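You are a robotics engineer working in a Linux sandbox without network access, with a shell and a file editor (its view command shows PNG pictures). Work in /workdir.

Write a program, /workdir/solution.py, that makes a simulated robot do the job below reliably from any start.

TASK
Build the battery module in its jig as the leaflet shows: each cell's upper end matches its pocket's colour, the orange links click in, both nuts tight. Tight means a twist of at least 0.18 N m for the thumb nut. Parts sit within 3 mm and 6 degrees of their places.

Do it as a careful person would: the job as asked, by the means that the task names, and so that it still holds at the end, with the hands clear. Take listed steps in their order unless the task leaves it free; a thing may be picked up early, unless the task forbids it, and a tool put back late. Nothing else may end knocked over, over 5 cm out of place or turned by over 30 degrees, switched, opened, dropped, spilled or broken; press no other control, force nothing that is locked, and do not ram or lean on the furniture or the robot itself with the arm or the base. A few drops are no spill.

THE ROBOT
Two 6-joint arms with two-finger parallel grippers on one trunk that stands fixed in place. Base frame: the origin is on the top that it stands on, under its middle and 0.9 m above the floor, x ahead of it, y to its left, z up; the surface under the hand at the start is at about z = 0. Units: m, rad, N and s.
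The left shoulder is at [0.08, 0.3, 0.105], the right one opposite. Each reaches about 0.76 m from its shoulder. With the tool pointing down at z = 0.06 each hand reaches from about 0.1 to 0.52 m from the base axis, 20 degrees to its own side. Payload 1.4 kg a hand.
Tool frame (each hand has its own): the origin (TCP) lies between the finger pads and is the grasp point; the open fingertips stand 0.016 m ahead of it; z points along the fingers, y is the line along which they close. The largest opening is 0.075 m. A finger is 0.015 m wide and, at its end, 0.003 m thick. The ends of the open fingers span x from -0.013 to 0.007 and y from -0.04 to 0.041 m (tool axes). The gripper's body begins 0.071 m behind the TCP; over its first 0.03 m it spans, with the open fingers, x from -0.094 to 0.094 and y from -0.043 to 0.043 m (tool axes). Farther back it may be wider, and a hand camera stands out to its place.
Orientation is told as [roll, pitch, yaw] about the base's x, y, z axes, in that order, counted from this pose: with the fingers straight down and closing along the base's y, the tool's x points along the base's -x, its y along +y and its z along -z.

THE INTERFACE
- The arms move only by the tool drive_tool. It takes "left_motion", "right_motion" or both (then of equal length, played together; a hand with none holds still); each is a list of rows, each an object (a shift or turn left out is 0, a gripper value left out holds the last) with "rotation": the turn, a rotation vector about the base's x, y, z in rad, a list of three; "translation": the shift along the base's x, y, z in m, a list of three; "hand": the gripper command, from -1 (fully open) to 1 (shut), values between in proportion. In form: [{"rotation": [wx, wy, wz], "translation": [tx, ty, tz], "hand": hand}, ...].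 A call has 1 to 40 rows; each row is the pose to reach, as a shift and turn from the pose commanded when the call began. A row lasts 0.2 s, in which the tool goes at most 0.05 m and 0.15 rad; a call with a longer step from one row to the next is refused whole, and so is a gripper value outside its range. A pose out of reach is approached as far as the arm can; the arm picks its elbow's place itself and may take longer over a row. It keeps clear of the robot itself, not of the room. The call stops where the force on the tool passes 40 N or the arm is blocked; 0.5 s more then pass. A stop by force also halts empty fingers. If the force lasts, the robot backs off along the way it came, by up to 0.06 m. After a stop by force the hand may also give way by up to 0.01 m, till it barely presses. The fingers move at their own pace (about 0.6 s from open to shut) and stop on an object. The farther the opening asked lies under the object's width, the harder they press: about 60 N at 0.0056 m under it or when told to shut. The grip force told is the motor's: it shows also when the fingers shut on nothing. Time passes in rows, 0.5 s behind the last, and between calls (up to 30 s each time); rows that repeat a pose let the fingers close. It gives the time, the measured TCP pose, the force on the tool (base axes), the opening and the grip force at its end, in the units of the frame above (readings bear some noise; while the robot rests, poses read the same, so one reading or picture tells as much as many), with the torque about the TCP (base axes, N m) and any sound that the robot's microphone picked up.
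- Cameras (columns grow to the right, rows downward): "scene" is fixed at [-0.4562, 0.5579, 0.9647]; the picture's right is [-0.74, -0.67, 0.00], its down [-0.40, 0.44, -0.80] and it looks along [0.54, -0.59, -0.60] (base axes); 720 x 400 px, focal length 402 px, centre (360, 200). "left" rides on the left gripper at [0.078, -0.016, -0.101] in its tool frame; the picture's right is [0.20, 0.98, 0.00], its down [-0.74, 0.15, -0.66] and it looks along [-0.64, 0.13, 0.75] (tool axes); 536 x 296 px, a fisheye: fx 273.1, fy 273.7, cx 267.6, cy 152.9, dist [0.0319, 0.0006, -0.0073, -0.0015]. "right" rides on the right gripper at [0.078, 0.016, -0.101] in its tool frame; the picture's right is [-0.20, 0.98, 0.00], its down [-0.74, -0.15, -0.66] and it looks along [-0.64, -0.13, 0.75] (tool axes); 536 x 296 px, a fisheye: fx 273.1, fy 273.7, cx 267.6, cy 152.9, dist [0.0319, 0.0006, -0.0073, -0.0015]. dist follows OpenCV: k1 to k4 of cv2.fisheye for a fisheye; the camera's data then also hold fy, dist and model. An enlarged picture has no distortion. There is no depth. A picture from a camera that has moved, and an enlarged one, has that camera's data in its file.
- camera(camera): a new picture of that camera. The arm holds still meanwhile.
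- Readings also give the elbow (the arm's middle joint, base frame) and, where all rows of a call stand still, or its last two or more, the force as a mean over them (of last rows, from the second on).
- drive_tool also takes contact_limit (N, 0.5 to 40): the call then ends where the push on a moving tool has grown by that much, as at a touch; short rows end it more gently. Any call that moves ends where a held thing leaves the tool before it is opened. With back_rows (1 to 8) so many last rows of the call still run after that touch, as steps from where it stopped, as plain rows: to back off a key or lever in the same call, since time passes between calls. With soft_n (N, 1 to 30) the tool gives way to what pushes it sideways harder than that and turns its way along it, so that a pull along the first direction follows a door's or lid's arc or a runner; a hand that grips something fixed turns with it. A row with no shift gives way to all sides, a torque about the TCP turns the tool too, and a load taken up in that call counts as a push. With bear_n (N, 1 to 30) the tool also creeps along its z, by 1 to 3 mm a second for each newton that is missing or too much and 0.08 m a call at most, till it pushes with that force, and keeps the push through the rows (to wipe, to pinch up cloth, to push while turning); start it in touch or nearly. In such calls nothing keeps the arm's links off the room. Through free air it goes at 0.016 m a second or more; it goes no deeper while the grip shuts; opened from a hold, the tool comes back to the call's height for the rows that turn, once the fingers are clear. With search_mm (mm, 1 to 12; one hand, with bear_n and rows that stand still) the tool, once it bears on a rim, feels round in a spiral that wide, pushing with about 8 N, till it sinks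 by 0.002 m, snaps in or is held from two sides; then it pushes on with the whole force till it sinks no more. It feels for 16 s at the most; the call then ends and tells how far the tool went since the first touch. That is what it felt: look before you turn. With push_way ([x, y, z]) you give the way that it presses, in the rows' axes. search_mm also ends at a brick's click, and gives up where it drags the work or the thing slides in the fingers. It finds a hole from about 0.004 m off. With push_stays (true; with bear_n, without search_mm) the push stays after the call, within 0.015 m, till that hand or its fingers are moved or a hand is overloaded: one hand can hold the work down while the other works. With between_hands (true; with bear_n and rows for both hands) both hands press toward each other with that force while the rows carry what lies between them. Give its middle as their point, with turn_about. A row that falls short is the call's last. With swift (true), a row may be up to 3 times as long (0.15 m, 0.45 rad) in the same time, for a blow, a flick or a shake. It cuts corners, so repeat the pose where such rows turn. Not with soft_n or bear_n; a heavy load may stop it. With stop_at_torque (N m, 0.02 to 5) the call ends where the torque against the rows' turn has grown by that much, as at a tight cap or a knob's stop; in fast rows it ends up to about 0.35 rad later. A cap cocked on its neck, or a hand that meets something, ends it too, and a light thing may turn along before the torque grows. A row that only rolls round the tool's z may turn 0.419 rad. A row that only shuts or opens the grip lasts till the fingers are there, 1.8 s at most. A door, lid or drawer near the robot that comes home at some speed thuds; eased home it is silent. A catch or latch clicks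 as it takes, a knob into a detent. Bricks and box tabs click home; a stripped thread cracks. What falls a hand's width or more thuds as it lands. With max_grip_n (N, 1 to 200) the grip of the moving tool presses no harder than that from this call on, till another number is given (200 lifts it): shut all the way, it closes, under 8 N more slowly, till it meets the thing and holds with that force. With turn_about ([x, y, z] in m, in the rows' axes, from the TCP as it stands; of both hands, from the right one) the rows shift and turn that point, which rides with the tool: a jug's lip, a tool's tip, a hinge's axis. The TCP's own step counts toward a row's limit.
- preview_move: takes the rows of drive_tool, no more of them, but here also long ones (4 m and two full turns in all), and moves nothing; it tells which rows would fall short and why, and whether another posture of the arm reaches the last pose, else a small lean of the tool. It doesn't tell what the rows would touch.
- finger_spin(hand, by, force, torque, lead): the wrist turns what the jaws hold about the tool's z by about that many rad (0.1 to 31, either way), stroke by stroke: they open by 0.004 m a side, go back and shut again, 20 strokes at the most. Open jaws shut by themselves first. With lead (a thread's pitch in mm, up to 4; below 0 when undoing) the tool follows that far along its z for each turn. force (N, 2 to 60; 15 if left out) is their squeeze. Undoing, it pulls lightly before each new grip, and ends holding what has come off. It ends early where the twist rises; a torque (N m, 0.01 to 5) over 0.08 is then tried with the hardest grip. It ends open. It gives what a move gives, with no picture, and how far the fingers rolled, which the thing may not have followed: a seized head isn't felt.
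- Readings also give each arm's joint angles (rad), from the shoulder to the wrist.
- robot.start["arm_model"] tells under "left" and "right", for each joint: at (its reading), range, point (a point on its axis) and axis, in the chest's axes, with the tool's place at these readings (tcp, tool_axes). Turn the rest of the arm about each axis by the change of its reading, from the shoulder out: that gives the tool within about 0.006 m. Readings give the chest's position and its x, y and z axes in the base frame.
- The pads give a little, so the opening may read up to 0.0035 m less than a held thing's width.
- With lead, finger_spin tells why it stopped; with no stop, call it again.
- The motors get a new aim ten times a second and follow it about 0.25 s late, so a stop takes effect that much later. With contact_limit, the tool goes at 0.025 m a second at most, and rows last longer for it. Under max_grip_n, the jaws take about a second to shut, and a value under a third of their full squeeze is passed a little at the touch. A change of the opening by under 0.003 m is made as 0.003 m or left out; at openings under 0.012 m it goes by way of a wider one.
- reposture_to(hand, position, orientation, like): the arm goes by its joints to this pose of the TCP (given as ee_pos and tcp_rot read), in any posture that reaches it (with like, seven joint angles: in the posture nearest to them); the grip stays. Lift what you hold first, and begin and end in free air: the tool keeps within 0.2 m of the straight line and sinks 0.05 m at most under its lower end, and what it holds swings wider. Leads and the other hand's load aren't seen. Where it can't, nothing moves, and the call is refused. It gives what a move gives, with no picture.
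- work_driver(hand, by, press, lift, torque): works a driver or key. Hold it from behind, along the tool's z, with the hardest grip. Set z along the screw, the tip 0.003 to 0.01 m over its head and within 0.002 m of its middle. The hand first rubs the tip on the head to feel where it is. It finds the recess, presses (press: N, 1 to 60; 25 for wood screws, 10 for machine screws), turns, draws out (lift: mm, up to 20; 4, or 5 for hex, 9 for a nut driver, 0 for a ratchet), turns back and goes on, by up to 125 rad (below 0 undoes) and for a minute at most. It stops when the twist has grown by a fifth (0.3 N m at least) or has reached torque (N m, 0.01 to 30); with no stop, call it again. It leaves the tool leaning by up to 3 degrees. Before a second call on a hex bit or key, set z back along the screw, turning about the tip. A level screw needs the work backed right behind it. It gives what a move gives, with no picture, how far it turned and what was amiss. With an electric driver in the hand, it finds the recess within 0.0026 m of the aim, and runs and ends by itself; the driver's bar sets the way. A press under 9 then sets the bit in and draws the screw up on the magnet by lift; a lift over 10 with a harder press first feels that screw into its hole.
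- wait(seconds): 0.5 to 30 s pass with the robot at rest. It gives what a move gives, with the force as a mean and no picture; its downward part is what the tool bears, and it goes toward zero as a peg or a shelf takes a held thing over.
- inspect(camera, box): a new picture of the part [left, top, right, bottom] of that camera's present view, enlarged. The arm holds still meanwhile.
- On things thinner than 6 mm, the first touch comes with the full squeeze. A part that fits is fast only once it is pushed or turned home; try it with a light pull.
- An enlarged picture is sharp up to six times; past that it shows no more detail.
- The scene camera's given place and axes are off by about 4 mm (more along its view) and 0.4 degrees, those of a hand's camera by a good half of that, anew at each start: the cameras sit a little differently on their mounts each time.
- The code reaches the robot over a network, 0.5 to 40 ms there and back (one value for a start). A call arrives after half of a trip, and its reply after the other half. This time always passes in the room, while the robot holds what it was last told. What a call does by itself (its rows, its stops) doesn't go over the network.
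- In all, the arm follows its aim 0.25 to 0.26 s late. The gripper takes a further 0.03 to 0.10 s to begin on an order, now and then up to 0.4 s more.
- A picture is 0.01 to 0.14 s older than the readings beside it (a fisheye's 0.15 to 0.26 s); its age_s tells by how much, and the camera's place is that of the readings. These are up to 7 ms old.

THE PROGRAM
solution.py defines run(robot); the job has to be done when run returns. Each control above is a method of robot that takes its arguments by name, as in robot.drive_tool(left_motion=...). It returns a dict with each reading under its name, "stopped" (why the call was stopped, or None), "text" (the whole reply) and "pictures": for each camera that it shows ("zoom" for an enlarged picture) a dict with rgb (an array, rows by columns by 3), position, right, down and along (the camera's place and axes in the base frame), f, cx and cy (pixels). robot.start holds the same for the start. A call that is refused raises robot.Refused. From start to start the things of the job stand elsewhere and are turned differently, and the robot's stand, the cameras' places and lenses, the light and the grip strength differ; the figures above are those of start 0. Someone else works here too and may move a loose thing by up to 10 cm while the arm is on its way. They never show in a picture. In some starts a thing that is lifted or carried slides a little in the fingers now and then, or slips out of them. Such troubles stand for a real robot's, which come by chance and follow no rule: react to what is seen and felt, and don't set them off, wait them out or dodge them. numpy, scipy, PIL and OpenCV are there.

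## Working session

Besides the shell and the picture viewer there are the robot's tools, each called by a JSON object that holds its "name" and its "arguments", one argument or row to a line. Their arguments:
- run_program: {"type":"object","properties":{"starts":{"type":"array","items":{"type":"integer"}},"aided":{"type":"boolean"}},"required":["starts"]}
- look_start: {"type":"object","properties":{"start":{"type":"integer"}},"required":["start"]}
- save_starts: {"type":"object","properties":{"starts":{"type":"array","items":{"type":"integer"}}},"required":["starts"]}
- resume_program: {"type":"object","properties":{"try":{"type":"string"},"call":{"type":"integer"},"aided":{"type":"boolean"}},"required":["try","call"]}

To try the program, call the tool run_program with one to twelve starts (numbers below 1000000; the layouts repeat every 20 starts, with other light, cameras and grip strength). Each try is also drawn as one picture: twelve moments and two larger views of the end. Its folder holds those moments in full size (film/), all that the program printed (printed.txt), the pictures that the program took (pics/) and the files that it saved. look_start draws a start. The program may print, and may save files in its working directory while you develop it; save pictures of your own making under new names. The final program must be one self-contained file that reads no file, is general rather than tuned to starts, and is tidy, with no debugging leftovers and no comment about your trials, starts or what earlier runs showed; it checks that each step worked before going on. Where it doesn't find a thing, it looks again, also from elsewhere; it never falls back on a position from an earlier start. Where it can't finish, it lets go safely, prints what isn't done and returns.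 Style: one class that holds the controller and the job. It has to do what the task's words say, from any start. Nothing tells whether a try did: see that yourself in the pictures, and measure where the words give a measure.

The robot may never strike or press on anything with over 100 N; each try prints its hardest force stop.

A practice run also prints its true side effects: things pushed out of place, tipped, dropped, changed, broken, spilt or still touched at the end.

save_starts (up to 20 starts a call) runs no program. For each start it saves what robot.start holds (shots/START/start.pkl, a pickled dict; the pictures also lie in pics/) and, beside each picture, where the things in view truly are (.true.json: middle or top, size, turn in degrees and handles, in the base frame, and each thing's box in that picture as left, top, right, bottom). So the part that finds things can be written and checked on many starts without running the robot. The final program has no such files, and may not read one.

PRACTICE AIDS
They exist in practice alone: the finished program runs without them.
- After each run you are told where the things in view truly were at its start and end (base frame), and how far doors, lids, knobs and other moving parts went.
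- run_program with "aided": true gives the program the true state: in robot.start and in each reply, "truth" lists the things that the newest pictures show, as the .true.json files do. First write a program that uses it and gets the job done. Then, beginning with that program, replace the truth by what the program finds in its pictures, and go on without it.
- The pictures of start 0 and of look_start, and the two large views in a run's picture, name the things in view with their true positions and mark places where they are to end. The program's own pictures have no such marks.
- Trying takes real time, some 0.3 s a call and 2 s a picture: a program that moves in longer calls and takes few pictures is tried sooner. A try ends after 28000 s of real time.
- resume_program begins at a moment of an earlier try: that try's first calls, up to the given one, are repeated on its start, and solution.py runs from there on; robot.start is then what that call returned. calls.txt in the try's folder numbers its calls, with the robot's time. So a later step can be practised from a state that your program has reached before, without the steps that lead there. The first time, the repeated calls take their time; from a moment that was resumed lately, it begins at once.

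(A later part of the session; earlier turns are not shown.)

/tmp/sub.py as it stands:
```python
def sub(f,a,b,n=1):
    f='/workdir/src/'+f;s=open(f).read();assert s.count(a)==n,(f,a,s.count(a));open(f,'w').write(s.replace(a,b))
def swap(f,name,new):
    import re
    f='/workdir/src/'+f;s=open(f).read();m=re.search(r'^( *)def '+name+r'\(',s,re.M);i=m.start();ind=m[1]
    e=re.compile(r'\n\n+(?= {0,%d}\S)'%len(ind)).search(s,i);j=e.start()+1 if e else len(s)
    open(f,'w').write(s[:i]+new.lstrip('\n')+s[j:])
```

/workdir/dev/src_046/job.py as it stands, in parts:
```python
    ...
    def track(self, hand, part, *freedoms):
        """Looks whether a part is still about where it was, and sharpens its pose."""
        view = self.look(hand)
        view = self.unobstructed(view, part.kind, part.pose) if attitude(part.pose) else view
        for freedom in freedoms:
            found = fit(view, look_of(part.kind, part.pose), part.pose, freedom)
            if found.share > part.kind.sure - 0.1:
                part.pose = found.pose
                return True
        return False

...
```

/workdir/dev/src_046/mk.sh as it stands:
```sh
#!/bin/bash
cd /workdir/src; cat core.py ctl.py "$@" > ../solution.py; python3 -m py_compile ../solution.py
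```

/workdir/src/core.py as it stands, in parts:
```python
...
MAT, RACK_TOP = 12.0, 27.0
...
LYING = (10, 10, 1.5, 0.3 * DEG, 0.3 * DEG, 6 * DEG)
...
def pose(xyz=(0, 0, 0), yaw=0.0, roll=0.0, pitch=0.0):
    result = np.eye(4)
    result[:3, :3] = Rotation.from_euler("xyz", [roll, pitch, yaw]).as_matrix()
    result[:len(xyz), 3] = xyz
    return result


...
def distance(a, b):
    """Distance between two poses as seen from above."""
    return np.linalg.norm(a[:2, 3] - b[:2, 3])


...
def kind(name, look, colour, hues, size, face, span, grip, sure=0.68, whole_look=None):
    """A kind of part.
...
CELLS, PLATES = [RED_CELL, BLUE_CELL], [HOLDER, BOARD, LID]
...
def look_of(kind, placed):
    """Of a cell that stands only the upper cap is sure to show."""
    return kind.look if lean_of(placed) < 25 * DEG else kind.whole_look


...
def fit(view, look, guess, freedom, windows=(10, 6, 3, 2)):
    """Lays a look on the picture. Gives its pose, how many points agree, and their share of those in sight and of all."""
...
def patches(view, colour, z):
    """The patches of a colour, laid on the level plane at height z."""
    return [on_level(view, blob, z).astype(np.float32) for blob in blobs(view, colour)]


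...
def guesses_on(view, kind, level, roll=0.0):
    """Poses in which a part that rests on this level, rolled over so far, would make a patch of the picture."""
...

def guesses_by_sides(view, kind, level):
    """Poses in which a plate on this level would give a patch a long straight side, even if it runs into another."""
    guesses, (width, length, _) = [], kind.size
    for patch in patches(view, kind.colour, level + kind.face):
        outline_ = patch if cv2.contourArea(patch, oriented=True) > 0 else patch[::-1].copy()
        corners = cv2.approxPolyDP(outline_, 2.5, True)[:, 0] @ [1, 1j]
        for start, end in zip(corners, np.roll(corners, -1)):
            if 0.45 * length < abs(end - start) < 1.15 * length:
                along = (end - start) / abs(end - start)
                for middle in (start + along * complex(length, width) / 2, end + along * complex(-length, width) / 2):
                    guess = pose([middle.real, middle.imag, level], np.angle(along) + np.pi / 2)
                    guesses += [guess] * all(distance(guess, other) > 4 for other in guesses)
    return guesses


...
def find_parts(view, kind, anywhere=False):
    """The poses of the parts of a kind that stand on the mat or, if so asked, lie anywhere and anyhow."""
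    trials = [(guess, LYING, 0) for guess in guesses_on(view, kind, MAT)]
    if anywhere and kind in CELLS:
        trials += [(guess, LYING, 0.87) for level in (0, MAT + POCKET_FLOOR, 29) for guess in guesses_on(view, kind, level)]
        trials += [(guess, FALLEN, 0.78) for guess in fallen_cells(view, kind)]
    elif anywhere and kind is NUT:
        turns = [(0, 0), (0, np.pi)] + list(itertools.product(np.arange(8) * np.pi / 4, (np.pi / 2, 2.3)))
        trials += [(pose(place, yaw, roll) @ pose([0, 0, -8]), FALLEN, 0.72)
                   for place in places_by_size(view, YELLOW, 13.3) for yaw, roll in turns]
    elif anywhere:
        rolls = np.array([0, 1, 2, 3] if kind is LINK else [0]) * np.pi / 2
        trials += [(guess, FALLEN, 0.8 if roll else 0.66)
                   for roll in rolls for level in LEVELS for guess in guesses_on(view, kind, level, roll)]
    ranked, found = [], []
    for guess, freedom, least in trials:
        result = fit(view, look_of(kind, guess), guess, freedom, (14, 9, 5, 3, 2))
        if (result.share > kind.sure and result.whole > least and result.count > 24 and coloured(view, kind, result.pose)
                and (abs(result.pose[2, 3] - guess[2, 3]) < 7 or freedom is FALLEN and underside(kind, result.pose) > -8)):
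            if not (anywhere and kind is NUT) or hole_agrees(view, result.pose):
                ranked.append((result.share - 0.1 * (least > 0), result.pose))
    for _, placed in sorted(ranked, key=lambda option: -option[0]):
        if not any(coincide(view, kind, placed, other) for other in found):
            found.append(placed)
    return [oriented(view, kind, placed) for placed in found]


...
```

```bash
cd /workdir; cat > /tmp/e.py <<'EOF'
exec(open('/tmp/sub.py').read())
swap('core.py','guesses_by_sides','''
def guesses_by_sides(view, kind):
    """Poses in which a plate on the mat would give a patch a long straight side, even if that patch runs into another."""
    guesses, (width, length, _) = [], kind.size
    for patch in patches(view, kind.colour, MAT + kind.face):
        corners = cv2.approxPolyDP(patch, 2.5, True)[:, 0] @ [1, 1j]
        corners = corners if cv2.contourArea(patch, oriented=True) > 0 else corners[::-1]
        for start, end in zip(corners, np.roll(corners, -1)):
            if 0.45 * length < abs(end - start) < 1.15 * length:
                along = (end - start) / abs(end - start)
                for middle in (start + along * complex(length, width) / 2, end + along * complex(-length, width) / 2):
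                    guess = pose([middle.real, middle.imag, MAT], np.angle(along) + np.pi / 2)
                    if all(distance(guess, other) > 4 for other in guesses):
                        guesses.append(guess)
    return guesses
''')
sub('core.py','''    trials = [(guess, LYING, 0) for guess in guesses_on(view, kind, MAT)]
''','''    trials = [(guess, LYING, 0) for guess in guesses_on(view, kind, MAT)]
    if kind in PLATES:
        trials += [(guess, LYING, 0.78) for guess in guesses_by_sides(view, kind)]
''')
sub('job.py','''            found = fit(view, look_of(part.kind, part.pose), part.pose, freedom)
            if found.share''','''            near, far = (fit(view, look_of(part.kind, part.pose), part.pose, freedom, windows)
                         for windows in ((10, 6, 3, 2), (22, 14, 9, 5, 3, 2)))
            found = far if far.count > 1.2 * near.count else near
            if found.share''')
EOF
python3 /tmp/e.py; cat src/devtail.py; cat src/x2.py; cat dev/margins.py
```

```text
import pickle, time, traceback, os
np.set_printoptions(precision=2, suppress=True, linewidth=170)
def PP(T): return np.r_[T[:3,3],Rotation.from_matrix(T[:3,:3]).as_euler('xyz')/DEG].round().astype(int).tolist()
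class Dev(ModuleBuilder):
    def __init__(s, robot):
        s.log=[]; s.moves=[]; s.tag=''; s.f=open('dev.txt','w'); s.ncall=0; s.own=0
        class Wrap:
            start=robot.start; Refused=robot.Refused
            def __getattr__(w,name):
                fn=getattr(robot,name)
                def call(**k):
                    s.own+=1
                    if s.own>MAXCALLS: raise KeyError('call cap')
                    r=fn(**k); s.ncall+=1
                    if r.get('truth') is not None and name=='inspect': s.truth=r['truth']
                    return r
                return call
        s.truth=None
        super().__init__(Wrap())
    def say(s,*a): print(f'[{s.ncall} t{s.readings["clock"]:.0f} p{len(s.log)}]',*a,file=s.f,flush=True)
    def new_view(s,hand,picture):
        v=super().new_view(hand,picture)
        n=len(s.log); s.log.append(n); os.makedirs('v',exist_ok=True)
        pickle.dump(dict(h=hand,jpg=cv2.imencode('.png',picture['rgb'])[1],focal=v.focal,centre=v.centre,camera=v.camera,hand=v.hand,hidden=np.packbits(v.hidden),tag=s.tag,truth=s.truth,base=s.base,call=s.ncall,
            read={k:x for k,x in s.readings.items() if k not in('pictures','arm_model','truth')}),open(f'v/{n}.pkl','wb'))
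        return v
    def drive(s,hand,changes,opening=None,**o):
        try: ok=super().drive(hand,changes,opening,**o); r=s.readings
        except InterruptedError: s.say('DROPPED',s.upset,s.hand_pose(hand)[:3,3].round());raise
        s.moves.append((hand,s.tag,s.arms[hand].aim.copy(),s.read_pose(hand),s.read_joints(hand),r[hand+'_wrist_force'],r['stopped'],o))
        T=s.hand_pose(hand); e=gap(s.read_pose(hand),s.arms[hand].aim)
        extra=[l for l in r['text'].split('\n') if any(w in l for w in('reach','heard','click','thud','crack','short','left the','ank'))]
        s.say('   ',hand[0],len(changes),T[:3,3].round(1),(Rotation.from_matrix(T[:3,:3]).as_euler('xyz')/DEG).round(1),'slack',e[:3].round(1),(e[3:]/DEG).round(1),'F',r[hand+'_wrist_force'],('tz',r[hand+'_wrist_torque'][2]) if s.tag=='tighten' else '','w',round(s.width(hand),1),r[hand+'_grasp_force'],o or '',r['stopped'] or '',extra or '')
        return ok
    def checkpoint(s,name):
        def enc(p): return None if p is None else dict(vars(p),kind=p.kind.name)
        st=dict(arms={h:dict(vars(a),held=enc(a.held)) for h,a in s.arms.items()},base=s.base,loose=[enc(p) for p in s.loose],fitted=[enc(p) for p in s.fitted],ncall=s.ncall,
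                rest={k:v for k,v in vars(s).items() if k in('main','helper','twists','upset','last_seen','rack')})
        pickle.dump(st,open(f'ck_{name}.pkl','wb'))
    def restore(s,path):
        st=pickle.load(open(path,'rb'));K={k.name:k for k,_ in KIT}
        def dec(p): return None if p is None else SimpleNamespace(**dict(p,kind=K[p['kind']]))
        s.arms={h:SimpleNamespace(**{'rests':1,**a,'held':dec(a['held'])}) for h,a in st['arms'].items()};s.base=st['base'];s.loose=[dec(p) for p in st['loose']];s.fitted=[dec(p) for p in st['fitted']];s.ncall=st['ncall'];vars(s).update(st['rest'])
        for a in s.arms.values():
            if a.limits[2,0]<.5: a.limits=a.limits+[.02,-.02];a.limits[2,0]=STRAIGHTEST_ELBOW
    def new_arm(s,hand):
        return None if RESUME else super().new_arm(hand)
    def calibrate_arm(s,h,v,T):
        super().calibrate_arm(h,v,T);a=s.arms[h]
        s.say('cal',h,a.offsets/DEG,a.shift,s.base[:2,3])
    def notice(s,v):
        seen=super().notice(v);s.say('noticed',' '.join(f'{p.kind.name.split()[0][:3]}({p.pose[0,3]:.0f},{p.pose[1,3]:.0f},{p.pose[2,3]-MAT:.0f})'+(f'ASTRAY{PP(p.pose)[3:]}' if s.astray(p) else '') for p in seen));return seen
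    def plan_recovery(s,part):
        t=time.process_time();r=super().plan_recovery(part);s.say('PLAN',part.kind.name,PP(part.pose),r and (r[0],PP(part.pose@r[1]),r[2:] and (PP(r[2][0]),PP(r[2][0]@r[1]),len(r[2]))),round(time.process_time()-t,1));return r
def _wrap(name):
    def w(s,*a,**k):
        old=s.tag;s.tag=name;s.say('>>',name,*[getattr(getattr(x,'kind',x),'name',x if isinstance(x,str) else '') for x in a if not callable(x) and not isinstance(x,np.ndarray)])
        r=getattr(ModuleBuilder,name)(s,*a,**k);s.say('<<',name,r if isinstance(r,(bool,np.bool_)) else '');s.tag=old;return r
    setattr(Dev,name,w)
for _n in 'prepare survey take insert_cell shift thread insert_link tighten set_down press_link study_module let_go'.split():
    if hasattr(ModuleBuilder,_n):_wrap(_n)
_fit=fit;DEV=[None]
def fit(view,look,guess,freedom,*a):
    r=_fit(view,look,guess,freedom,*a);import sys
    who=sys._getframe(1).f_code.co_name
    if who=='<genexpr>':who=sys._getframe(2).f_code.co_name
    if DEV[0] and who not in('find_parts','calibrate_mount') and not(who=='gauge' and sys._getframe(1).f_code.co_name=='<genexpr>'):
        d=gap(guess,r.pose);DEV[0].say('  fit',who,r.count,round(r.share,2),'d',d[:3].round(1),(d[3:]/DEG).round(1));DEV[0].fits.append((len(DEV[0].log)-1,who,apply(r.pose,look(apply(inverse(r.pose),view.camera[:3,3]))[:,:3]).astype(np.float32)))
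    return r
RESUME=None;MAXCALLS=1700
def devrun(robot,steps):
    b=Dev(robot);b.fits=[];DEV[0]=b;t=time.process_time()
    if RESUME:b.restore('/workdir/runs/'+RESUME)
    try:steps(b)
    except Exception:print(traceback.format_exc().strip().split('\n')[-1][:150]);b.say(traceback.format_exc())
    pickle.dump((b.fits,b.moves),open('fits.pkl','wb'));print('cpu',round(time.process_time()-t),'pics',len(b.log))
U=np.array([1,1,1,DEG,DEG,DEG])
def tr(b,tag,*ws):
    for t in (b.truth or []):
        if any(w in t['name'] for w in ws) and 0.03<t['centre'][1]<.22 and t['centre'][0]<.31: b.say('TRUTH',tag,t['name'],t['centre'],t['yaw'],t['tilt'],t['foot_top_z'])
def spin(b,h,**k):
    r=b.readings=b.robot.finger_spin(hand=h,**k);b.reset_aim(h);T=b.hand_pose(h)
    b.say('SPIN',k,T[:3,3].round(1),(Rotation.from_matrix(T[:3,:3]).as_euler('xyz')/DEG).round(1),'w',b.width(h),r['stopped'],[l for l in r['text'].split('\n') if not l.startswith(('left_','right_','chest','clock','left j','right j'))],[k for k in r if not k.startswith(('left','right'))])
def nuts(b):
    for t in (b.truth or []):
        if 'nut' in t['name']: b.say('TRUTH',t)
def nuts(b):
    for t in (b.truth or []):
        if 'nut' in t['name'] and t['centre'][2]>.05: b.say('TRUTH',t['centre'],t['yaw'],t['tilt'],t['foot_top_z'])
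def tq(b,h): 
    r=b.readings;b.say('   torque',r[h+'_wrist_torque'],r.get(h+'_mean force'),'lag',(gap(b.read_pose(h),b.arms[h].aim)[3:]/DEG).round(1),'j6',r[h+'_joint angles'][6])
def audit(b,tag):
    T=b.truth or [];B=[t for t in T if 'lower' in t['name']]
    c=np.array(B[0]['centre'][:2]) if B else np.array([.256,.127]);out=[]
    for t in T:
        d=1000*(np.array(t['centre'][:2])-c)
        if abs(d[0])<45 and abs(d[1])<110 and 'kit' not in t['name']: out.append(f"{t['name'].split()[-1][:4]}({d[0]:.0f},{d[1]:.0f},{1000*t['foot_top_z'][0]-12:.0f};{t['yaw']:.0f},{t['tilt']})")
    b.say('AUDIT',tag,c,' '.join(sorted(out)))
STAGES=['fit_cells','fit_holder','fit_links','fit_board','fit_lid','fit_nuts']
def full(b,first=None):
    names=['prepare','find_kit']+STAGES
    def staged(n,fn):
        def go():
            if first and names.index(n)<names.index(first): return
            try: fn()
            except Exception: b.say(traceback.format_exc());raise
            audit(b,n)
            if n!='prepare': b.checkpoint('survey' if n=='find_kit' else n)
        return go
    for n in names: setattr(b,n,staged(n,getattr(b,n)))
    b.build()
def _lower(s,place,*a):
    r=ModuleBuilder.lower(s,place,*a);s.say('LOWER',r,s.arms[s.main].held and (s.arms[s.main].held.kind.name,round(s.held_height()-place[2,3],1)));return r
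Dev.lower=_lower
_tighten=Dev.tighten
def _tw(s,*a,**k):
    r=_tighten(s,*a,**k);s.say('TWIST',f"{s.twists[-1]-np.median(s.twists[:18]):.2f}" if s.twists else '-');return r
Dev.tighten=_tw
def run(robot):
    devrun(robot,full)
import re,sys,glob,collections,numpy as np
for d in [x for a in sys.argv[1:] for x in sorted(glob.glob(f'/workdir/runs/{a}*'))]:
    L=open(d+'/dev.txt').read().split('\n');C=collections.Counter();sh=collections.defaultdict(list);stage='cell';F=0;tw=[];last=[]
    for l in L:
        m=re.search(r'<< (\w+) False',l)
        if m and m[1] not in('recover',): C[stage+':'+m[1]]+=1
        if 'LOWER False' in l: C[stage+':lower']+=1
        if 'DROPPED' in l: C[stage+':DROP']+=1
        if 'heard' in l: C[re.search(r"heard: ([\w ,]+)",l)[1]]+=1
        if 'out of reach' in l: C['reach']+=1
        if 'stopped in' in l: C['stop']+=1
        m=re.search(r'>> take \w+ (.*)',l)
        if m: stage=m[1].split()[-1]
        m=re.search(r'fit (gauge|track|refine_base) (\d+) ([\d.]+)',l)
        if m: sh[stage[:4]+m[1][0]].append(float(m[3]))
        m=re.search(r' F \[(.*?)\]',l)
        if m: F=max(F,np.linalg.norm([float(x) for x in m[1].split(',')]))
        if 'TWIST' in l: tw.append(l.split('TWIST')[1].strip())
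    print(d.split('/')[-1][4:],L[-2].split()[0][1:],f'F{F:.0f}',dict(C),'low',{k:(min(v),round(float(np.median(v)),2)) for k,v in sh.items() if min(v)<.68},*tw)
```

```bash
cd /workdir/src; ./mk.sh job.py devtail.py x2.py; python3 -c "import ast;ast.parse(open('/workdir/solution.py').read())"
```

```text
(no output)
```

{"name": "run_program", "arguments": {
  "starts": [214,221,222,223,224,225,226,227,228,229,230,231],
  "aided": true
}}

```text
start 214: the program ran to its end; ended at 1529 s after 1017 calls; force stops 0; side effects: none; picture: runs/048_start214/film.png
truly, at the start (base frame, m): module cell middle [0.284, 0.401, 0.045], turned -90.0 degrees; module cell middle [0.284, 0.329, 0.045], turned -90.0 degrees; module cell middle [0.284, 0.365, 0.045], turned -90.0 degrees; module cell middle [0.284, 0.293, 0.045], turned -90.0 degrees; module cell middle [0.284, 0.257, 0.045], turned -90.0 degrees; module cell middle [0.328, 0.401, 0.045], turned -90.0 degrees; module cell middle [0.328, 0.329, 0.045], turned -90.0 degrees; module cell middle [0.328, 0.365, 0.045], turned -90.0 degrees; module cell middle [0.328, 0.293, 0.045], turned -90.0 degrees; module cell middle [0.328, 0.257, 0.045], turned -90.0 degrees; upper cell holder middle [0.356, 0.127, 0.018], turned -90.0 degrees; protection board middle [0.386, 0.329, 0.023], turned -90.0 degrees; module lid middle [0.382, -0.214, 0.026], turned -90.0 degrees; cell link middle [0.286, -0.132, 0.019], turned -90.0 degrees; cell link middle [0.286, -0.17, 0.019], turned -90.0 degrees; cell link middle [0.286, -0.208, 0.019], turned -90.0 degrees
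truly, at the end (base frame, m): module cell middle [0.272, 0.156, 0.05], turned -90.0 degrees; module cell middle [0.272, 0.071, 0.05], turned -120.0 degrees; module cell middle [0.272, 0.099, 0.05], turned -45.0 degrees; module cell middle [0.24, 0.156, 0.05], turned -90.0 degrees; module cell middle [0.239, 0.072, 0.05], turned -89.0 degrees; module cell middle [0.273, 0.184, 0.05], turned -90.0 degrees; module cell middle [0.24, 0.184, 0.05], turned -90.0 degrees; module cell middle [0.273, 0.128, 0.05], turned -91.0 degrees; module cell middle [0.24, 0.128, 0.05], turned -90.0 degrees; module cell middle [0.24, 0.1, 0.05], turned 1.0 degrees; upper cell holder middle [0.257, 0.128, 0.08], turned -90.0 degrees; protection board middle [0.257, 0.127, 0.097], turned -90.0 degrees; module lid middle [0.256, 0.128, 0.099], turned -90.0 degrees; thumb nut middle [0.256, 0.045, 0.119], turned -84.0 degrees; wheel hub bearing middle [0.32, -0.47, 0.041], slid to 0.0 (shut 0.0, open 0.007); wheel hub middle [0.32, -0.47, 0.019], turned 0.0 degrees
truly, parts that move: wheel hub bearing slides from 0 (shut) to 7 (open) mm: 0 at the start, 0 to 0 on the way, 0 at the end
The module is built and both nuts are tight.
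cpu 50 pics 219

start 221: the program ran to its end; ended at 1535 s after 1027 calls; force stops 0; side effects: none; picture: runs/048_start221/film.png
truly, at the start (base frame, m): module cell middle [0.284, 0.401, 0.045], turned -90.0 degrees; module cell middle [0.284, 0.329, 0.045], turned -90.0 degrees; module cell middle [0.284, 0.365, 0.045], turned -90.0 degrees; module cell middle [0.284, 0.293, 0.045], turned -90.0 degrees; module cell middle [0.284, 0.257, 0.045], turned -90.0 degrees; module cell middle [0.328, 0.401, 0.045], turned -90.0 degrees; module cell middle [0.328, 0.329, 0.045], turned -90.0 degrees; module cell middle [0.328, 0.365, 0.045], turned -90.0 degrees; module cell middle [0.328, 0.293, 0.045], turned -90.0 degrees; module cell middle [0.328, 0.257, 0.045], turned -90.0 degrees; upper cell holder middle [0.356, 0.127, 0.018], turned -90.0 degrees; protection board middle [0.386, 0.329, 0.023], turned -90.0 degrees; module lid middle [0.382, -0.214, 0.026], turned -90.0 degrees; cell link middle [0.286, -0.132, 0.019], turned -90.0 degrees; cell link middle [0.286, -0.17, 0.019], turned -90.0 degrees; cell link middle [0.286, -0.208, 0.019], turned -90.0 degrees
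truly, at the end (base frame, m): module cell middle [0.272, 0.155, 0.05], turned -90.0 degrees; module cell middle [0.272, 0.07, 0.05], turned -120.0 degrees; module cell middle [0.272, 0.099, 0.05], turned -45.0 degrees; module cell middle [0.239, 0.155, 0.05], turned -89.0 degrees; module cell middle [0.239, 0.071, 0.05], turned -29.0 degrees; module cell middle [0.273, 0.183, 0.05], turned -90.0 degrees; module cell middle [0.24, 0.183, 0.05], turned -89.0 degrees; module cell middle [0.273, 0.127, 0.05], turned -90.0 degrees; module cell middle [0.239, 0.127, 0.05], turned -90.0 degrees; module cell middle [0.239, 0.099, 0.05], turned 0.0 degrees; upper cell holder middle [0.256, 0.127, 0.08], turned -90.0 degrees; protection board middle [0.256, 0.127, 0.097], turned -90.0 degrees; module lid middle [0.256, 0.127, 0.099], turned -90.0 degrees; thumb nut middle [0.256, 0.045, 0.119], turned 169.0 degrees; thumb nut middle [0.256, 0.209, 0.119], turned 169.0 degrees; wheel hub bearing middle [0.32, -0.47, 0.041], slid to 0.0 (shut 0.0, open 0.007)
truly, parts that move: wheel hub bearing slides from 0 (shut) to 7 (open) mm: 0 at the start, 0 to 0 on the way, 0 at the end
The module is built and both nuts are tight.
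cpu 53 pics 212

start 222: the program ran to its end; ended at 1576 s after 1004 calls; force stops 0; side effects: none; picture: runs/048_start222/film.png
truly, at the start (base frame, m): module cell middle [0.284, 0.401, 0.045], turned -90.0 degrees; module cell middle [0.284, 0.329, 0.045], turned -90.0 degrees; module cell middle [0.284, 0.365, 0.045], turned -90.0 degrees; module cell middle [0.284, 0.293, 0.045], turned -90.0 degrees; module cell middle [0.284, 0.257, 0.045], turned -90.0 degrees; module cell middle [0.328, 0.401, 0.045], turned -90.0 degrees; module cell middle [0.328, 0.329, 0.045], turned -90.0 degrees; module cell middle [0.328, 0.365, 0.045], turned -90.0 degrees; module cell middle [0.328, 0.293, 0.045], turned -90.0 degrees; module cell middle [0.328, 0.257, 0.045], turned -90.0 degrees; upper cell holder middle [0.356, 0.127, 0.018], turned -90.0 degrees; protection board middle [0.386, 0.329, 0.023], turned -90.0 degrees; module lid middle [0.382, -0.214, 0.026], turned -90.0 degrees; cell link middle [0.286, -0.132, 0.019], turned -90.0 degrees; cell link middle [0.286, -0.17, 0.019], turned -90.0 degrees; cell link middle [0.286, -0.208, 0.019], turned -90.0 degrees
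truly, at the end (base frame, m): module cell middle [0.273, 0.156, 0.05], turned -92.0 degrees; module cell middle [0.273, 0.072, 0.05], turned -120.0 degrees; module cell middle [0.272, 0.099, 0.05], turned -46.0 degrees; module cell middle [0.239, 0.156, 0.05], turned -91.0 degrees; module cell middle [0.239, 0.072, 0.05], turned -30.0 degrees; module cell middle [0.272, 0.183, 0.05], turned -90.0 degrees; module cell middle [0.24, 0.183, 0.05], turned -91.0 degrees; module cell middle [0.272, 0.127, 0.05], turned -91.0 degrees; module cell middle [0.239, 0.127, 0.05], turned -90.0 degrees; module cell middle [0.239, 0.1, 0.05], turned -75.0 degrees; upper cell holder middle [0.255, 0.128, 0.08], turned -90.0 degrees; protection board middle [0.255, 0.127, 0.097], turned -90.0 degrees; module lid middle [0.256, 0.127, 0.099], turned -90.0 degrees; thumb nut middle [0.256, 0.045, 0.119], turned -88.0 degrees; wheel hub bearing middle [0.32, -0.47, 0.041], slid to 0.0 (shut 0.0, open 0.007); wheel hub middle [0.32, -0.47, 0.019], turned 0.0 degrees
truly, parts that move: wheel hub bearing slides from 0 (shut) to 7 (open) mm: 0 at the start, 0 to 0 on the way, 0 at the end
The module is built and both nuts are tight.
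cpu 66 pics 216

start 223: the program ran to its end; ended at 1566 s after 1026 calls; force stops 0; side effects: none; picture: runs/048_start223/film.png
truly, at the start (base frame, m): module cell middle [0.284, 0.401, 0.045], turned -90.0 degrees; module cell middle [0.284, 0.329, 0.045], turned -90.0 degrees; module cell middle [0.284, 0.365, 0.045], turned -90.0 degrees; module cell middle [0.284, 0.293, 0.045], turned -90.0 degrees; module cell middle [0.284, 0.257, 0.045], turned -90.0 degrees; module cell middle [0.328, 0.401, 0.045], turned -90.0 degrees; module cell middle [0.328, 0.329, 0.045], turned -90.0 degrees; module cell middle [0.328, 0.365, 0.045], turned -90.0 degrees; module cell middle [0.328, 0.293, 0.045], turned -90.0 degrees; module cell middle [0.328, 0.257, 0.045], turned -90.0 degrees; upper cell holder middle [0.356, 0.127, 0.018], turned -90.0 degrees; protection board middle [0.386, 0.329, 0.023], turned -90.0 degrees; module lid middle [0.382, -0.214, 0.026], turned -90.0 degrees; cell link middle [0.286, -0.132, 0.019], turned -90.0 degrees; cell link middle [0.286, -0.17, 0.019], turned -90.0 degrees; cell link middle [0.286, -0.208, 0.019], turned -90.0 degrees
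truly, at the end (base frame, m): module cell middle [0.273, 0.155, 0.05], turned -90.0 degrees; module cell middle [0.272, 0.071, 0.05], turned -120.0 degrees; module cell middle [0.273, 0.1, 0.05], turned -45.0 degrees; module cell middle [0.24, 0.155, 0.05], turned -91.0 degrees; module cell middle [0.24, 0.071, 0.05], turned -30.0 degrees; module cell middle [0.273, 0.183, 0.05], turned -89.0 degrees; module cell middle [0.24, 0.183, 0.05], turned -90.0 degrees; module cell middle [0.273, 0.127, 0.05], turned -91.0 degrees; module cell middle [0.24, 0.127, 0.05], turned -88.0 degrees; module cell middle [0.24, 0.099, 0.05], turned -74.0 degrees; upper cell holder middle [0.257, 0.128, 0.08], turned -90.0 degrees; protection board middle [0.257, 0.127, 0.097], turned -90.0 degrees; module lid middle [0.256, 0.127, 0.099], turned -90.0 degrees; thumb nut middle [0.256, 0.045, 0.119], turned -95.0 degrees; wheel hub bearing middle [0.32, -0.47, 0.041], slid to 0.0 (shut 0.0, open 0.007); wheel hub middle [0.32, -0.47, 0.019], turned 0.0 degrees
truly, parts that move: wheel hub bearing slides from 0 (shut) to 7 (open) mm: 0 at the start, 0 to 0 on the way, 0 at the end
The module is built and both nuts are tight.
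cpu 70 pics 214

start 224: the program ran to its end; ended at 1641 s after 1092 calls; force stops 1, the hardest at 40 N; side effects: none; picture: runs/048_start224/film.png
truly, at the start (base frame, m): module cell middle [0.284, 0.401, 0.045], turned -90.0 degrees; module cell middle [0.284, 0.329, 0.045], turned -90.0 degrees; module cell middle [0.284, 0.365, 0.045], turned -90.0 degrees; module cell middle [0.284, 0.293, 0.045], turned -90.0 degrees; module cell middle [0.284, 0.257, 0.045], turned -90.0 degrees; module cell middle [0.328, 0.401, 0.045], turned -90.0 degrees; module cell middle [0.328, 0.329, 0.045], turned -90.0 degrees; module cell middle [0.328, 0.365, 0.045], turned -90.0 degrees; module cell middle [0.328, 0.293, 0.045], turned -90.0 degrees; module cell middle [0.328, 0.257, 0.045], turned -90.0 degrees; upper cell holder middle [0.356, 0.127, 0.018], turned -90.0 degrees; protection board middle [0.386, 0.329, 0.023], turned -90.0 degrees; module lid middle [0.382, -0.214, 0.026], turned -90.0 degrees; cell link middle [0.286, -0.132, 0.019], turned -90.0 degrees; cell link middle [0.286, -0.17, 0.019], turned -90.0 degrees; cell link middle [0.286, -0.208, 0.019], turned -90.0 degrees
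truly, at the end (base frame, m): module cell middle [0.273, 0.155, 0.05], turned -104.0 degrees; module cell middle [0.272, 0.072, 0.05], turned -111.0 degrees; module cell middle [0.272, 0.099, 0.05], turned -45.0 degrees; module cell middle [0.24, 0.156, 0.05], turned -90.0 degrees; module cell middle [0.239, 0.072, 0.05], turned -81.0 degrees; module cell middle [0.272, 0.183, 0.05], turned -90.0 degrees; module cell middle [0.24, 0.183, 0.05], turned -90.0 degrees; module cell middle [0.273, 0.127, 0.05], turned -89.0 degrees; module cell middle [0.24, 0.127, 0.05], turned -90.0 degrees; module cell middle [0.239, 0.1, 0.05], turned -75.0 degrees; upper cell holder middle [0.256, 0.128, 0.08], turned -90.0 degrees; protection board middle [0.255, 0.128, 0.097], turned -90.0 degrees; module lid middle [0.256, 0.127, 0.099], turned -91.0 degrees; thumb nut middle [0.256, 0.045, 0.119], turned -91.0 degrees; wheel hub bearing middle [0.32, -0.47, 0.041], slid to 0.0 (shut 0.0, open 0.007); wheel hub middle [0.32, -0.47, 0.019], turned 0.0 degrees
truly, parts that move: wheel hub bearing slides from 0 (shut) to 7 (open) mm: 0 at the start, 0 to 0 on the way, 0 at the end
The module is built and both nuts are tight.
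cpu 51 pics 220

start 225: the program ran to its end; ended at 1617 s after 1045 calls; force stops 0; side effects: none; picture: runs/048_start225/film.png
truly, at the start (base frame, m): module cell middle [0.284, 0.401, 0.045], turned -90.0 degrees; module cell middle [0.284, 0.329, 0.045], turned -90.0 degrees; module cell middle [0.284, 0.365, 0.045], turned -90.0 degrees; module cell middle [0.284, 0.293, 0.045], turned -90.0 degrees; module cell middle [0.284, 0.257, 0.045], turned -90.0 degrees; module cell middle [0.328, 0.401, 0.045], turned -90.0 degrees; module cell middle [0.328, 0.329, 0.045], turned -90.0 degrees; module cell middle [0.328, 0.365, 0.045], turned -90.0 degrees; module cell middle [0.328, 0.293, 0.045], turned -90.0 degrees; module cell middle [0.328, 0.257, 0.045], turned -90.0 degrees; upper cell holder middle [0.356, 0.127, 0.018], turned -90.0 degrees; protection board middle [0.386, 0.329, 0.023], turned -90.0 degrees; module lid middle [0.382, -0.214, 0.026], turned -90.0 degrees; cell link middle [0.286, -0.132, 0.019], turned -90.0 degrees; cell link middle [0.286, -0.17, 0.019], turned -90.0 degrees; cell link middle [0.286, -0.208, 0.019], turned -90.0 degrees
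truly, at the end (base frame, m): module cell middle [0.273, 0.155, 0.05], turned -90.0 degrees; module cell middle [0.236, 0.41, 0.045], turned -76.0 degrees; module cell middle [0.273, 0.1, 0.05], turned -45.0 degrees; module cell middle [0.24, 0.156, 0.05], turned -91.0 degrees; module cell middle [0.24, 0.071, 0.05], turned -93.0 degrees; module cell middle [0.273, 0.183, 0.05], turned -90.0 degrees; module cell middle [0.24, 0.183, 0.05], turned -91.0 degrees; module cell middle [0.273, 0.127, 0.05], turned -91.0 degrees; module cell middle [0.24, 0.127, 0.05], turned -89.0 degrees; module cell middle [0.24, 0.099, 0.05], turned -2.0 degrees; upper cell holder middle [0.256, 0.128, 0.08], turned -90.0 degrees; protection board middle [0.256, 0.128, 0.097], turned -90.0 degrees; module lid middle [0.256, 0.128, 0.099], turned -90.0 degrees; thumb nut middle [0.256, 0.045, 0.119], turned -70.0 degrees; wheel hub bearing middle [0.32, -0.47, 0.041], slid to 0.0 (shut 0.0, open 0.007); wheel hub middle [0.32, -0.47, 0.019], turned 0.0 degrees
truly, parts that move: wheel hub bearing slides from 0 (shut) to 7 (open) mm: 0 at the start, 0 to 0 on the way, 0 at the end
The module is built and both nuts are tight.
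cpu 70 pics 228

start 226: the program ran to its end; ended at 1594 s after 1021 calls; force stops 0; side effects: none; picture: runs/048_start226/film.png
truly, at the start (base frame, m): module cell middle [0.284, 0.401, 0.045], turned -90.0 degrees; module cell middle [0.284, 0.329, 0.045], turned -90.0 degrees; module cell middle [0.284, 0.365, 0.045], turned -90.0 degrees; module cell middle [0.284, 0.293, 0.045], turned -90.0 degrees; module cell middle [0.284, 0.257, 0.045], turned -90.0 degrees; module cell middle [0.328, 0.401, 0.045], turned -90.0 degrees; module cell middle [0.328, 0.329, 0.045], turned -90.0 degrees; module cell middle [0.328, 0.365, 0.045], turned -90.0 degrees; module cell middle [0.328, 0.293, 0.045], turned -90.0 degrees; module cell middle [0.328, 0.257, 0.045], turned -90.0 degrees; upper cell holder middle [0.356, 0.127, 0.018], turned -90.0 degrees; protection board middle [0.386, 0.329, 0.023], turned -90.0 degrees; module lid middle [0.382, -0.214, 0.026], turned -90.0 degrees; cell link middle [0.286, -0.132, 0.019], turned -90.0 degrees; cell link middle [0.286, -0.17, 0.019], turned -90.0 degrees; cell link middle [0.286, -0.208, 0.019], turned -90.0 degrees
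truly, at the end (base frame, m): module cell middle [0.273, 0.156, 0.05], turned -91.0 degrees; module cell middle [0.273, 0.072, 0.05], turned -121.0 degrees; module cell middle [0.272, 0.1, 0.05], turned -45.0 degrees; module cell middle [0.24, 0.156, 0.05], turned -90.0 degrees; module cell middle [0.239, 0.072, 0.05], turned -86.0 degrees; module cell middle [0.273, 0.184, 0.05], turned -88.0 degrees; module cell middle [0.24, 0.183, 0.05], turned -91.0 degrees; module cell middle [0.273, 0.128, 0.05], turned -91.0 degrees; module cell middle [0.24, 0.127, 0.05], turned -90.0 degrees; module cell middle [0.239, 0.099, 0.05], turned -76.0 degrees; upper cell holder middle [0.256, 0.128, 0.08], turned -90.0 degrees; protection board middle [0.255, 0.128, 0.097], turned -90.0 degrees; module lid middle [0.256, 0.128, 0.099], turned -90.0 degrees; thumb nut middle [0.256, 0.045, 0.119], turned -100.0 degrees; wheel hub bearing middle [0.32, -0.47, 0.041], slid to 0.0 (shut 0.0, open 0.007); wheel hub middle [0.32, -0.47, 0.019], turned 0.0 degrees
truly, parts that move: wheel hub bearing slides from 0 (shut) to 7 (open) mm: 0 at the start, 0 to 0 on the way, 0 at the end
The module is built and both nuts are tight.
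cpu 69 pics 219

start 227: the program ran to its end; ended at 1574 s after 1008 calls; force stops 0; side effects: none; picture: runs/048_start227/film.png
truly, at the start (base frame, m): module cell middle [0.284, 0.401, 0.045], turned -90.0 degrees; module cell middle [0.284, 0.329, 0.045], turned -90.0 degrees; module cell middle [0.284, 0.365, 0.045], turned -90.0 degrees; module cell middle [0.284, 0.293, 0.045], turned -90.0 degrees; module cell middle [0.284, 0.257, 0.045], turned -90.0 degrees; module cell middle [0.328, 0.401, 0.045], turned -90.0 degrees; module cell middle [0.328, 0.329, 0.045], turned -90.0 degrees; module cell middle [0.328, 0.365, 0.045], turned -90.0 degrees; module cell middle [0.328, 0.293, 0.045], turned -90.0 degrees; module cell middle [0.328, 0.257, 0.045], turned -90.0 degrees; upper cell holder middle [0.356, 0.127, 0.018], turned -90.0 degrees; protection board middle [0.386, 0.329, 0.023], turned -90.0 degrees; module lid middle [0.382, -0.214, 0.026], turned -90.0 degrees; cell link middle [0.286, -0.132, 0.019], turned -90.0 degrees; cell link middle [0.286, -0.17, 0.019], turned -90.0 degrees; cell link middle [0.286, -0.208, 0.019], turned -90.0 degrees
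truly, at the end (base frame, m): module cell middle [0.273, 0.156, 0.05], turned -90.0 degrees; module cell middle [0.272, 0.071, 0.05], turned -1.0 degrees; module cell middle [0.272, 0.1, 0.05], turned -46.0 degrees; module cell middle [0.24, 0.155, 0.05], turned -90.0 degrees; module cell middle [0.24, 0.072, 0.05], turned -29.0 degrees; module cell middle [0.273, 0.183, 0.05], turned -91.0 degrees; module cell middle [0.24, 0.184, 0.05], turned -89.0 degrees; module cell middle [0.273, 0.128, 0.05], turned -90.0 degrees; module cell middle [0.24, 0.128, 0.05], turned -90.0 degrees; module cell middle [0.239, 0.1, 0.05], turned -75.0 degrees; upper cell holder middle [0.256, 0.128, 0.08], turned -90.0 degrees; protection board middle [0.256, 0.128, 0.097], turned -90.0 degrees; module lid middle [0.256, 0.128, 0.099], turned -91.0 degrees; thumb nut middle [0.256, 0.045, 0.119], turned 167.0 degrees; thumb nut middle [0.256, 0.209, 0.119], turned -81.0 degrees; wheel hub bearing middle [0.32, -0.47, 0.041], slid to 0.0 (shut 0.0, open 0.007)
truly, parts that move: wheel hub bearing slides from 0 (shut) to 7 (open) mm: 0 at the start, 0 to 0 on the way, 0 at the end
The module is built and both nuts are tight.
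cpu 52 pics 212

start 228: the program ran to its end; ended at 1507 s after 992 calls; force stops 0; side effects: none; picture: runs/048_start228/film.png
truly, at the start (base frame, m): module cell middle [0.284, 0.401, 0.045], turned -90.0 degrees; module cell middle [0.284, 0.329, 0.045], turned -90.0 degrees; module cell middle [0.284, 0.365, 0.045], turned -90.0 degrees; module cell middle [0.284, 0.293, 0.045], turned -90.0 degrees; module cell middle [0.284, 0.257, 0.045], turned -90.0 degrees; module cell middle [0.328, 0.401, 0.045], turned -90.0 degrees; module cell middle [0.328, 0.329, 0.045], turned -90.0 degrees; module cell middle [0.328, 0.365, 0.045], turned -90.0 degrees; module cell middle [0.328, 0.293, 0.045], turned -90.0 degrees; module cell middle [0.328, 0.257, 0.045], turned -90.0 degrees; upper cell holder middle [0.356, 0.127, 0.018], turned -90.0 degrees; protection board middle [0.386, 0.329, 0.023], turned -90.0 degrees; module lid middle [0.382, -0.214, 0.026], turned -90.0 degrees; cell link middle [0.286, -0.132, 0.019], turned -90.0 degrees; cell link middle [0.286, -0.17, 0.019], turned -90.0 degrees; cell link middle [0.286, -0.208, 0.019], turned -90.0 degrees
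truly, at the end (base frame, m): module cell middle [0.273, 0.155, 0.05], turned -89.0 degrees; module cell middle [0.273, 0.071, 0.05], turned -120.0 degrees; module cell middle [0.272, 0.099, 0.05], turned -42.0 degrees; module cell middle [0.239, 0.155, 0.05], turned -90.0 degrees; module cell middle [0.239, 0.072, 0.05], turned -89.0 degrees; module cell middle [0.273, 0.183, 0.05], turned -89.0 degrees; module cell middle [0.24, 0.183, 0.05], turned -89.0 degrees; module cell middle [0.273, 0.127, 0.05], turned -90.0 degrees; module cell middle [0.24, 0.127, 0.05], turned -89.0 degrees; module cell middle [0.239, 0.1, 0.05], turned 0.0 degrees; upper cell holder middle [0.256, 0.128, 0.08], turned -90.0 degrees; protection board middle [0.256, 0.128, 0.097], turned -90.0 degrees; module lid middle [0.256, 0.128, 0.099], turned -90.0 degrees; thumb nut middle [0.256, 0.045, 0.119], turned -84.0 degrees; wheel hub bearing middle [0.32, -0.47, 0.041], slid to 0.0 (shut 0.0, open 0.007); wheel hub middle [0.32, -0.47, 0.019], turned 0.0 degrees
truly, parts that move: wheel hub bearing slides from 0 (shut) to 7 (open) mm: 0 at the start, 0 to 0 on the way, 0 at the end
The module is built and both nuts are tight.
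cpu 49 pics 215

start 229: the program ran to its end; ended at 1546 s after 996 calls; force stops 0; side effects: none; picture: runs/048_start229/film.png
truly, at the start (base frame, m): module cell middle [0.284, 0.401, 0.045], turned -90.0 degrees; module cell middle [0.284, 0.329, 0.045], turned -90.0 degrees; module cell middle [0.284, 0.365, 0.045], turned -90.0 degrees; module cell middle [0.284, 0.293, 0.045], turned -90.0 degrees; module cell middle [0.284, 0.257, 0.045], turned -90.0 degrees; module cell middle [0.328, 0.401, 0.045], turned -90.0 degrees; module cell middle [0.328, 0.329, 0.045], turned -90.0 degrees; module cell middle [0.328, 0.365, 0.045], turned -90.0 degrees; module cell middle [0.328, 0.293, 0.045], turned -90.0 degrees; module cell middle [0.328, 0.257, 0.045], turned -90.0 degrees; upper cell holder middle [0.356, 0.127, 0.018], turned -90.0 degrees; protection board middle [0.386, 0.329, 0.023], turned -90.0 degrees; module lid middle [0.382, -0.214, 0.026], turned -90.0 degrees; cell link middle [0.286, -0.132, 0.019], turned -90.0 degrees; cell link middle [0.286, -0.17, 0.019], turned -90.0 degrees; cell link middle [0.286, -0.208, 0.019], turned -90.0 degrees
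truly, at the end (base frame, m): module cell middle [0.273, 0.156, 0.05], turned -90.0 degrees; module cell middle [0.272, 0.072, 0.05], turned -120.0 degrees; module cell middle [0.273, 0.1, 0.05], turned -46.0 degrees; module cell middle [0.24, 0.156, 0.05], turned -92.0 degrees; module cell middle [0.239, 0.072, 0.05], turned -30.0 degrees; module cell middle [0.273, 0.184, 0.05], turned -88.0 degrees; module cell middle [0.24, 0.184, 0.05], turned -90.0 degrees; module cell middle [0.273, 0.127, 0.05], turned -90.0 degrees; module cell middle [0.24, 0.128, 0.05], turned -90.0 degrees; module cell middle [0.239, 0.099, 0.05], turned -4.0 degrees; upper cell holder middle [0.256, 0.128, 0.08], turned -90.0 degrees; protection board middle [0.256, 0.127, 0.097], turned -90.0 degrees; module lid middle [0.256, 0.127, 0.099], turned -90.0 degrees; thumb nut middle [0.256, 0.045, 0.119], turned -72.0 degrees; wheel hub bearing middle [0.32, -0.47, 0.041], slid to 0.0 (shut 0.0, open 0.007); wheel hub middle [0.32, -0.47, 0.019], turned 0.0 degrees
truly, parts that move: wheel hub bearing slides from 0 (shut) to 7 (open) mm: 0 at the start, 0 to 0 on the way, 0 at the end
The module is built and both nuts are tight.
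cpu 48 pics 212

start 230: the program ran to its end; ended at 1593 s after 1040 calls; force stops 0; side effects: none; picture: runs/048_start230/film.png
truly, at the start (base frame, m): module cell middle [0.284, 0.401, 0.045], turned -90.0 degrees; module cell middle [0.284, 0.329, 0.045], turned -90.0 degrees; module cell middle [0.284, 0.365, 0.045], turned -90.0 degrees; module cell middle [0.284, 0.293, 0.045], turned -90.0 degrees; module cell middle [0.284, 0.257, 0.045], turned -90.0 degrees; module cell middle [0.328, 0.401, 0.045], turned -90.0 degrees; module cell middle [0.328, 0.329, 0.045], turned -90.0 degrees; module cell middle [0.328, 0.365, 0.045], turned -90.0 degrees; module cell middle [0.328, 0.293, 0.045], turned -90.0 degrees; module cell middle [0.328, 0.257, 0.045], turned -90.0 degrees; upper cell holder middle [0.356, 0.127, 0.018], turned -90.0 degrees; protection board middle [0.386, 0.329, 0.023], turned -90.0 degrees; module lid middle [0.382, -0.214, 0.026], turned -90.0 degrees; cell link middle [0.286, -0.132, 0.019], turned -90.0 degrees; cell link middle [0.286, -0.17, 0.019], turned -90.0 degrees; cell link middle [0.286, -0.208, 0.019], turned -90.0 degrees
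truly, at the end (base frame, m): module cell middle [0.273, 0.156, 0.05], turned -90.0 degrees; module cell middle [0.272, 0.072, 0.05], turned 0.0 degrees; module cell middle [0.272, 0.099, 0.05], turned -45.0 degrees; module cell middle [0.239, 0.156, 0.05], turned -90.0 degrees; module cell middle [0.239, 0.072, 0.05], turned -90.0 degrees; module cell middle [0.273, 0.183, 0.05], turned -89.0 degrees; module cell middle [0.24, 0.184, 0.05], turned -89.0 degrees; module cell middle [0.273, 0.127, 0.05], turned -90.0 degrees; module cell middle [0.24, 0.128, 0.05], turned -90.0 degrees; module cell middle [0.24, 0.1, 0.05], turned -75.0 degrees; upper cell holder middle [0.257, 0.128, 0.08], turned -90.0 degrees; protection board middle [0.256, 0.127, 0.097], turned -90.0 degrees; module lid middle [0.256, 0.128, 0.099], turned -90.0 degrees; thumb nut middle [0.256, 0.045, 0.119], turned 170.0 degrees; wheel hub bearing middle [0.32, -0.47, 0.041], slid to 0.0 (shut 0.0, open 0.007); wheel hub middle [0.32, -0.47, 0.019], turned 0.0 degrees
truly, parts that move: wheel hub bearing slides from 0 (shut) to 7 (open) mm: 0 at the start, 0 to 0 on the way, 0 at the end
The module is built and both nuts are tight.
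cpu 53 pics 212

start 231: the program ran to its end; ended at 1508 s after 989 calls; force stops 0; side effects: none; picture: runs/048_start231/film.png
truly, at the start (base frame, m): module cell middle [0.284, 0.401, 0.045], turned -90.0 degrees; module cell middle [0.284, 0.329, 0.045], turned -90.0 degrees; module cell middle [0.284, 0.365, 0.045], turned -90.0 degrees; module cell middle [0.284, 0.293, 0.045], turned -90.0 degrees; module cell middle [0.284, 0.257, 0.045], turned -90.0 degrees; module cell middle [0.328, 0.401, 0.045], turned -90.0 degrees; module cell middle [0.328, 0.329, 0.045], turned -90.0 degrees; module cell middle [0.328, 0.365, 0.045], turned -90.0 degrees; module cell middle [0.328, 0.293, 0.045], turned -90.0 degrees; module cell middle [0.328, 0.257, 0.045], turned -90.0 degrees; upper cell holder middle [0.356, 0.127, 0.018], turned -90.0 degrees; protection board middle [0.386, 0.329, 0.023], turned -90.0 degrees; module lid middle [0.382, -0.214, 0.026], turned -90.0 degrees; cell link middle [0.286, -0.132, 0.019], turned -90.0 degrees; cell link middle [0.286, -0.17, 0.019], turned -90.0 degrees; cell link middle [0.286, -0.208, 0.019], turned -90.0 degrees
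truly, at the end (base frame, m): module cell middle [0.273, 0.155, 0.05], turned -90.0 degrees; module cell middle [0.273, 0.071, 0.05], turned -120.0 degrees; module cell middle [0.273, 0.098, 0.05], turned -44.0 degrees; module cell middle [0.24, 0.155, 0.05], turned -89.0 degrees; module cell middle [0.24, 0.071, 0.05], turned -89.0 degrees; module cell middle [0.273, 0.183, 0.05], turned -89.0 degrees; module cell middle [0.24, 0.183, 0.05], turned -90.0 degrees; module cell middle [0.273, 0.127, 0.05], turned -90.0 degrees; module cell middle [0.24, 0.127, 0.05], turned -90.0 degrees; module cell middle [0.24, 0.098, 0.05], turned 0.0 degrees; upper cell holder middle [0.257, 0.127, 0.08], turned -90.0 degrees; protection board middle [0.256, 0.127, 0.097], turned -90.0 degrees; module lid middle [0.257, 0.126, 0.099], turned -90.0 degrees; thumb nut middle [0.256, 0.045, 0.119], turned -71.0 degrees; wheel hub bearing middle [0.32, -0.47, 0.041], slid to 0.0 (shut 0.0, open 0.007); wheel hub middle [0.32, -0.47, 0.019], turned 0.0 degrees
truly, parts that move: wheel hub bearing slides from 0 (shut) to 7 (open) mm: 0 at the start, 0 to 0 on the way, 0 at the end
The module is built and both nuts are tight.
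cpu 51 pics 216
```

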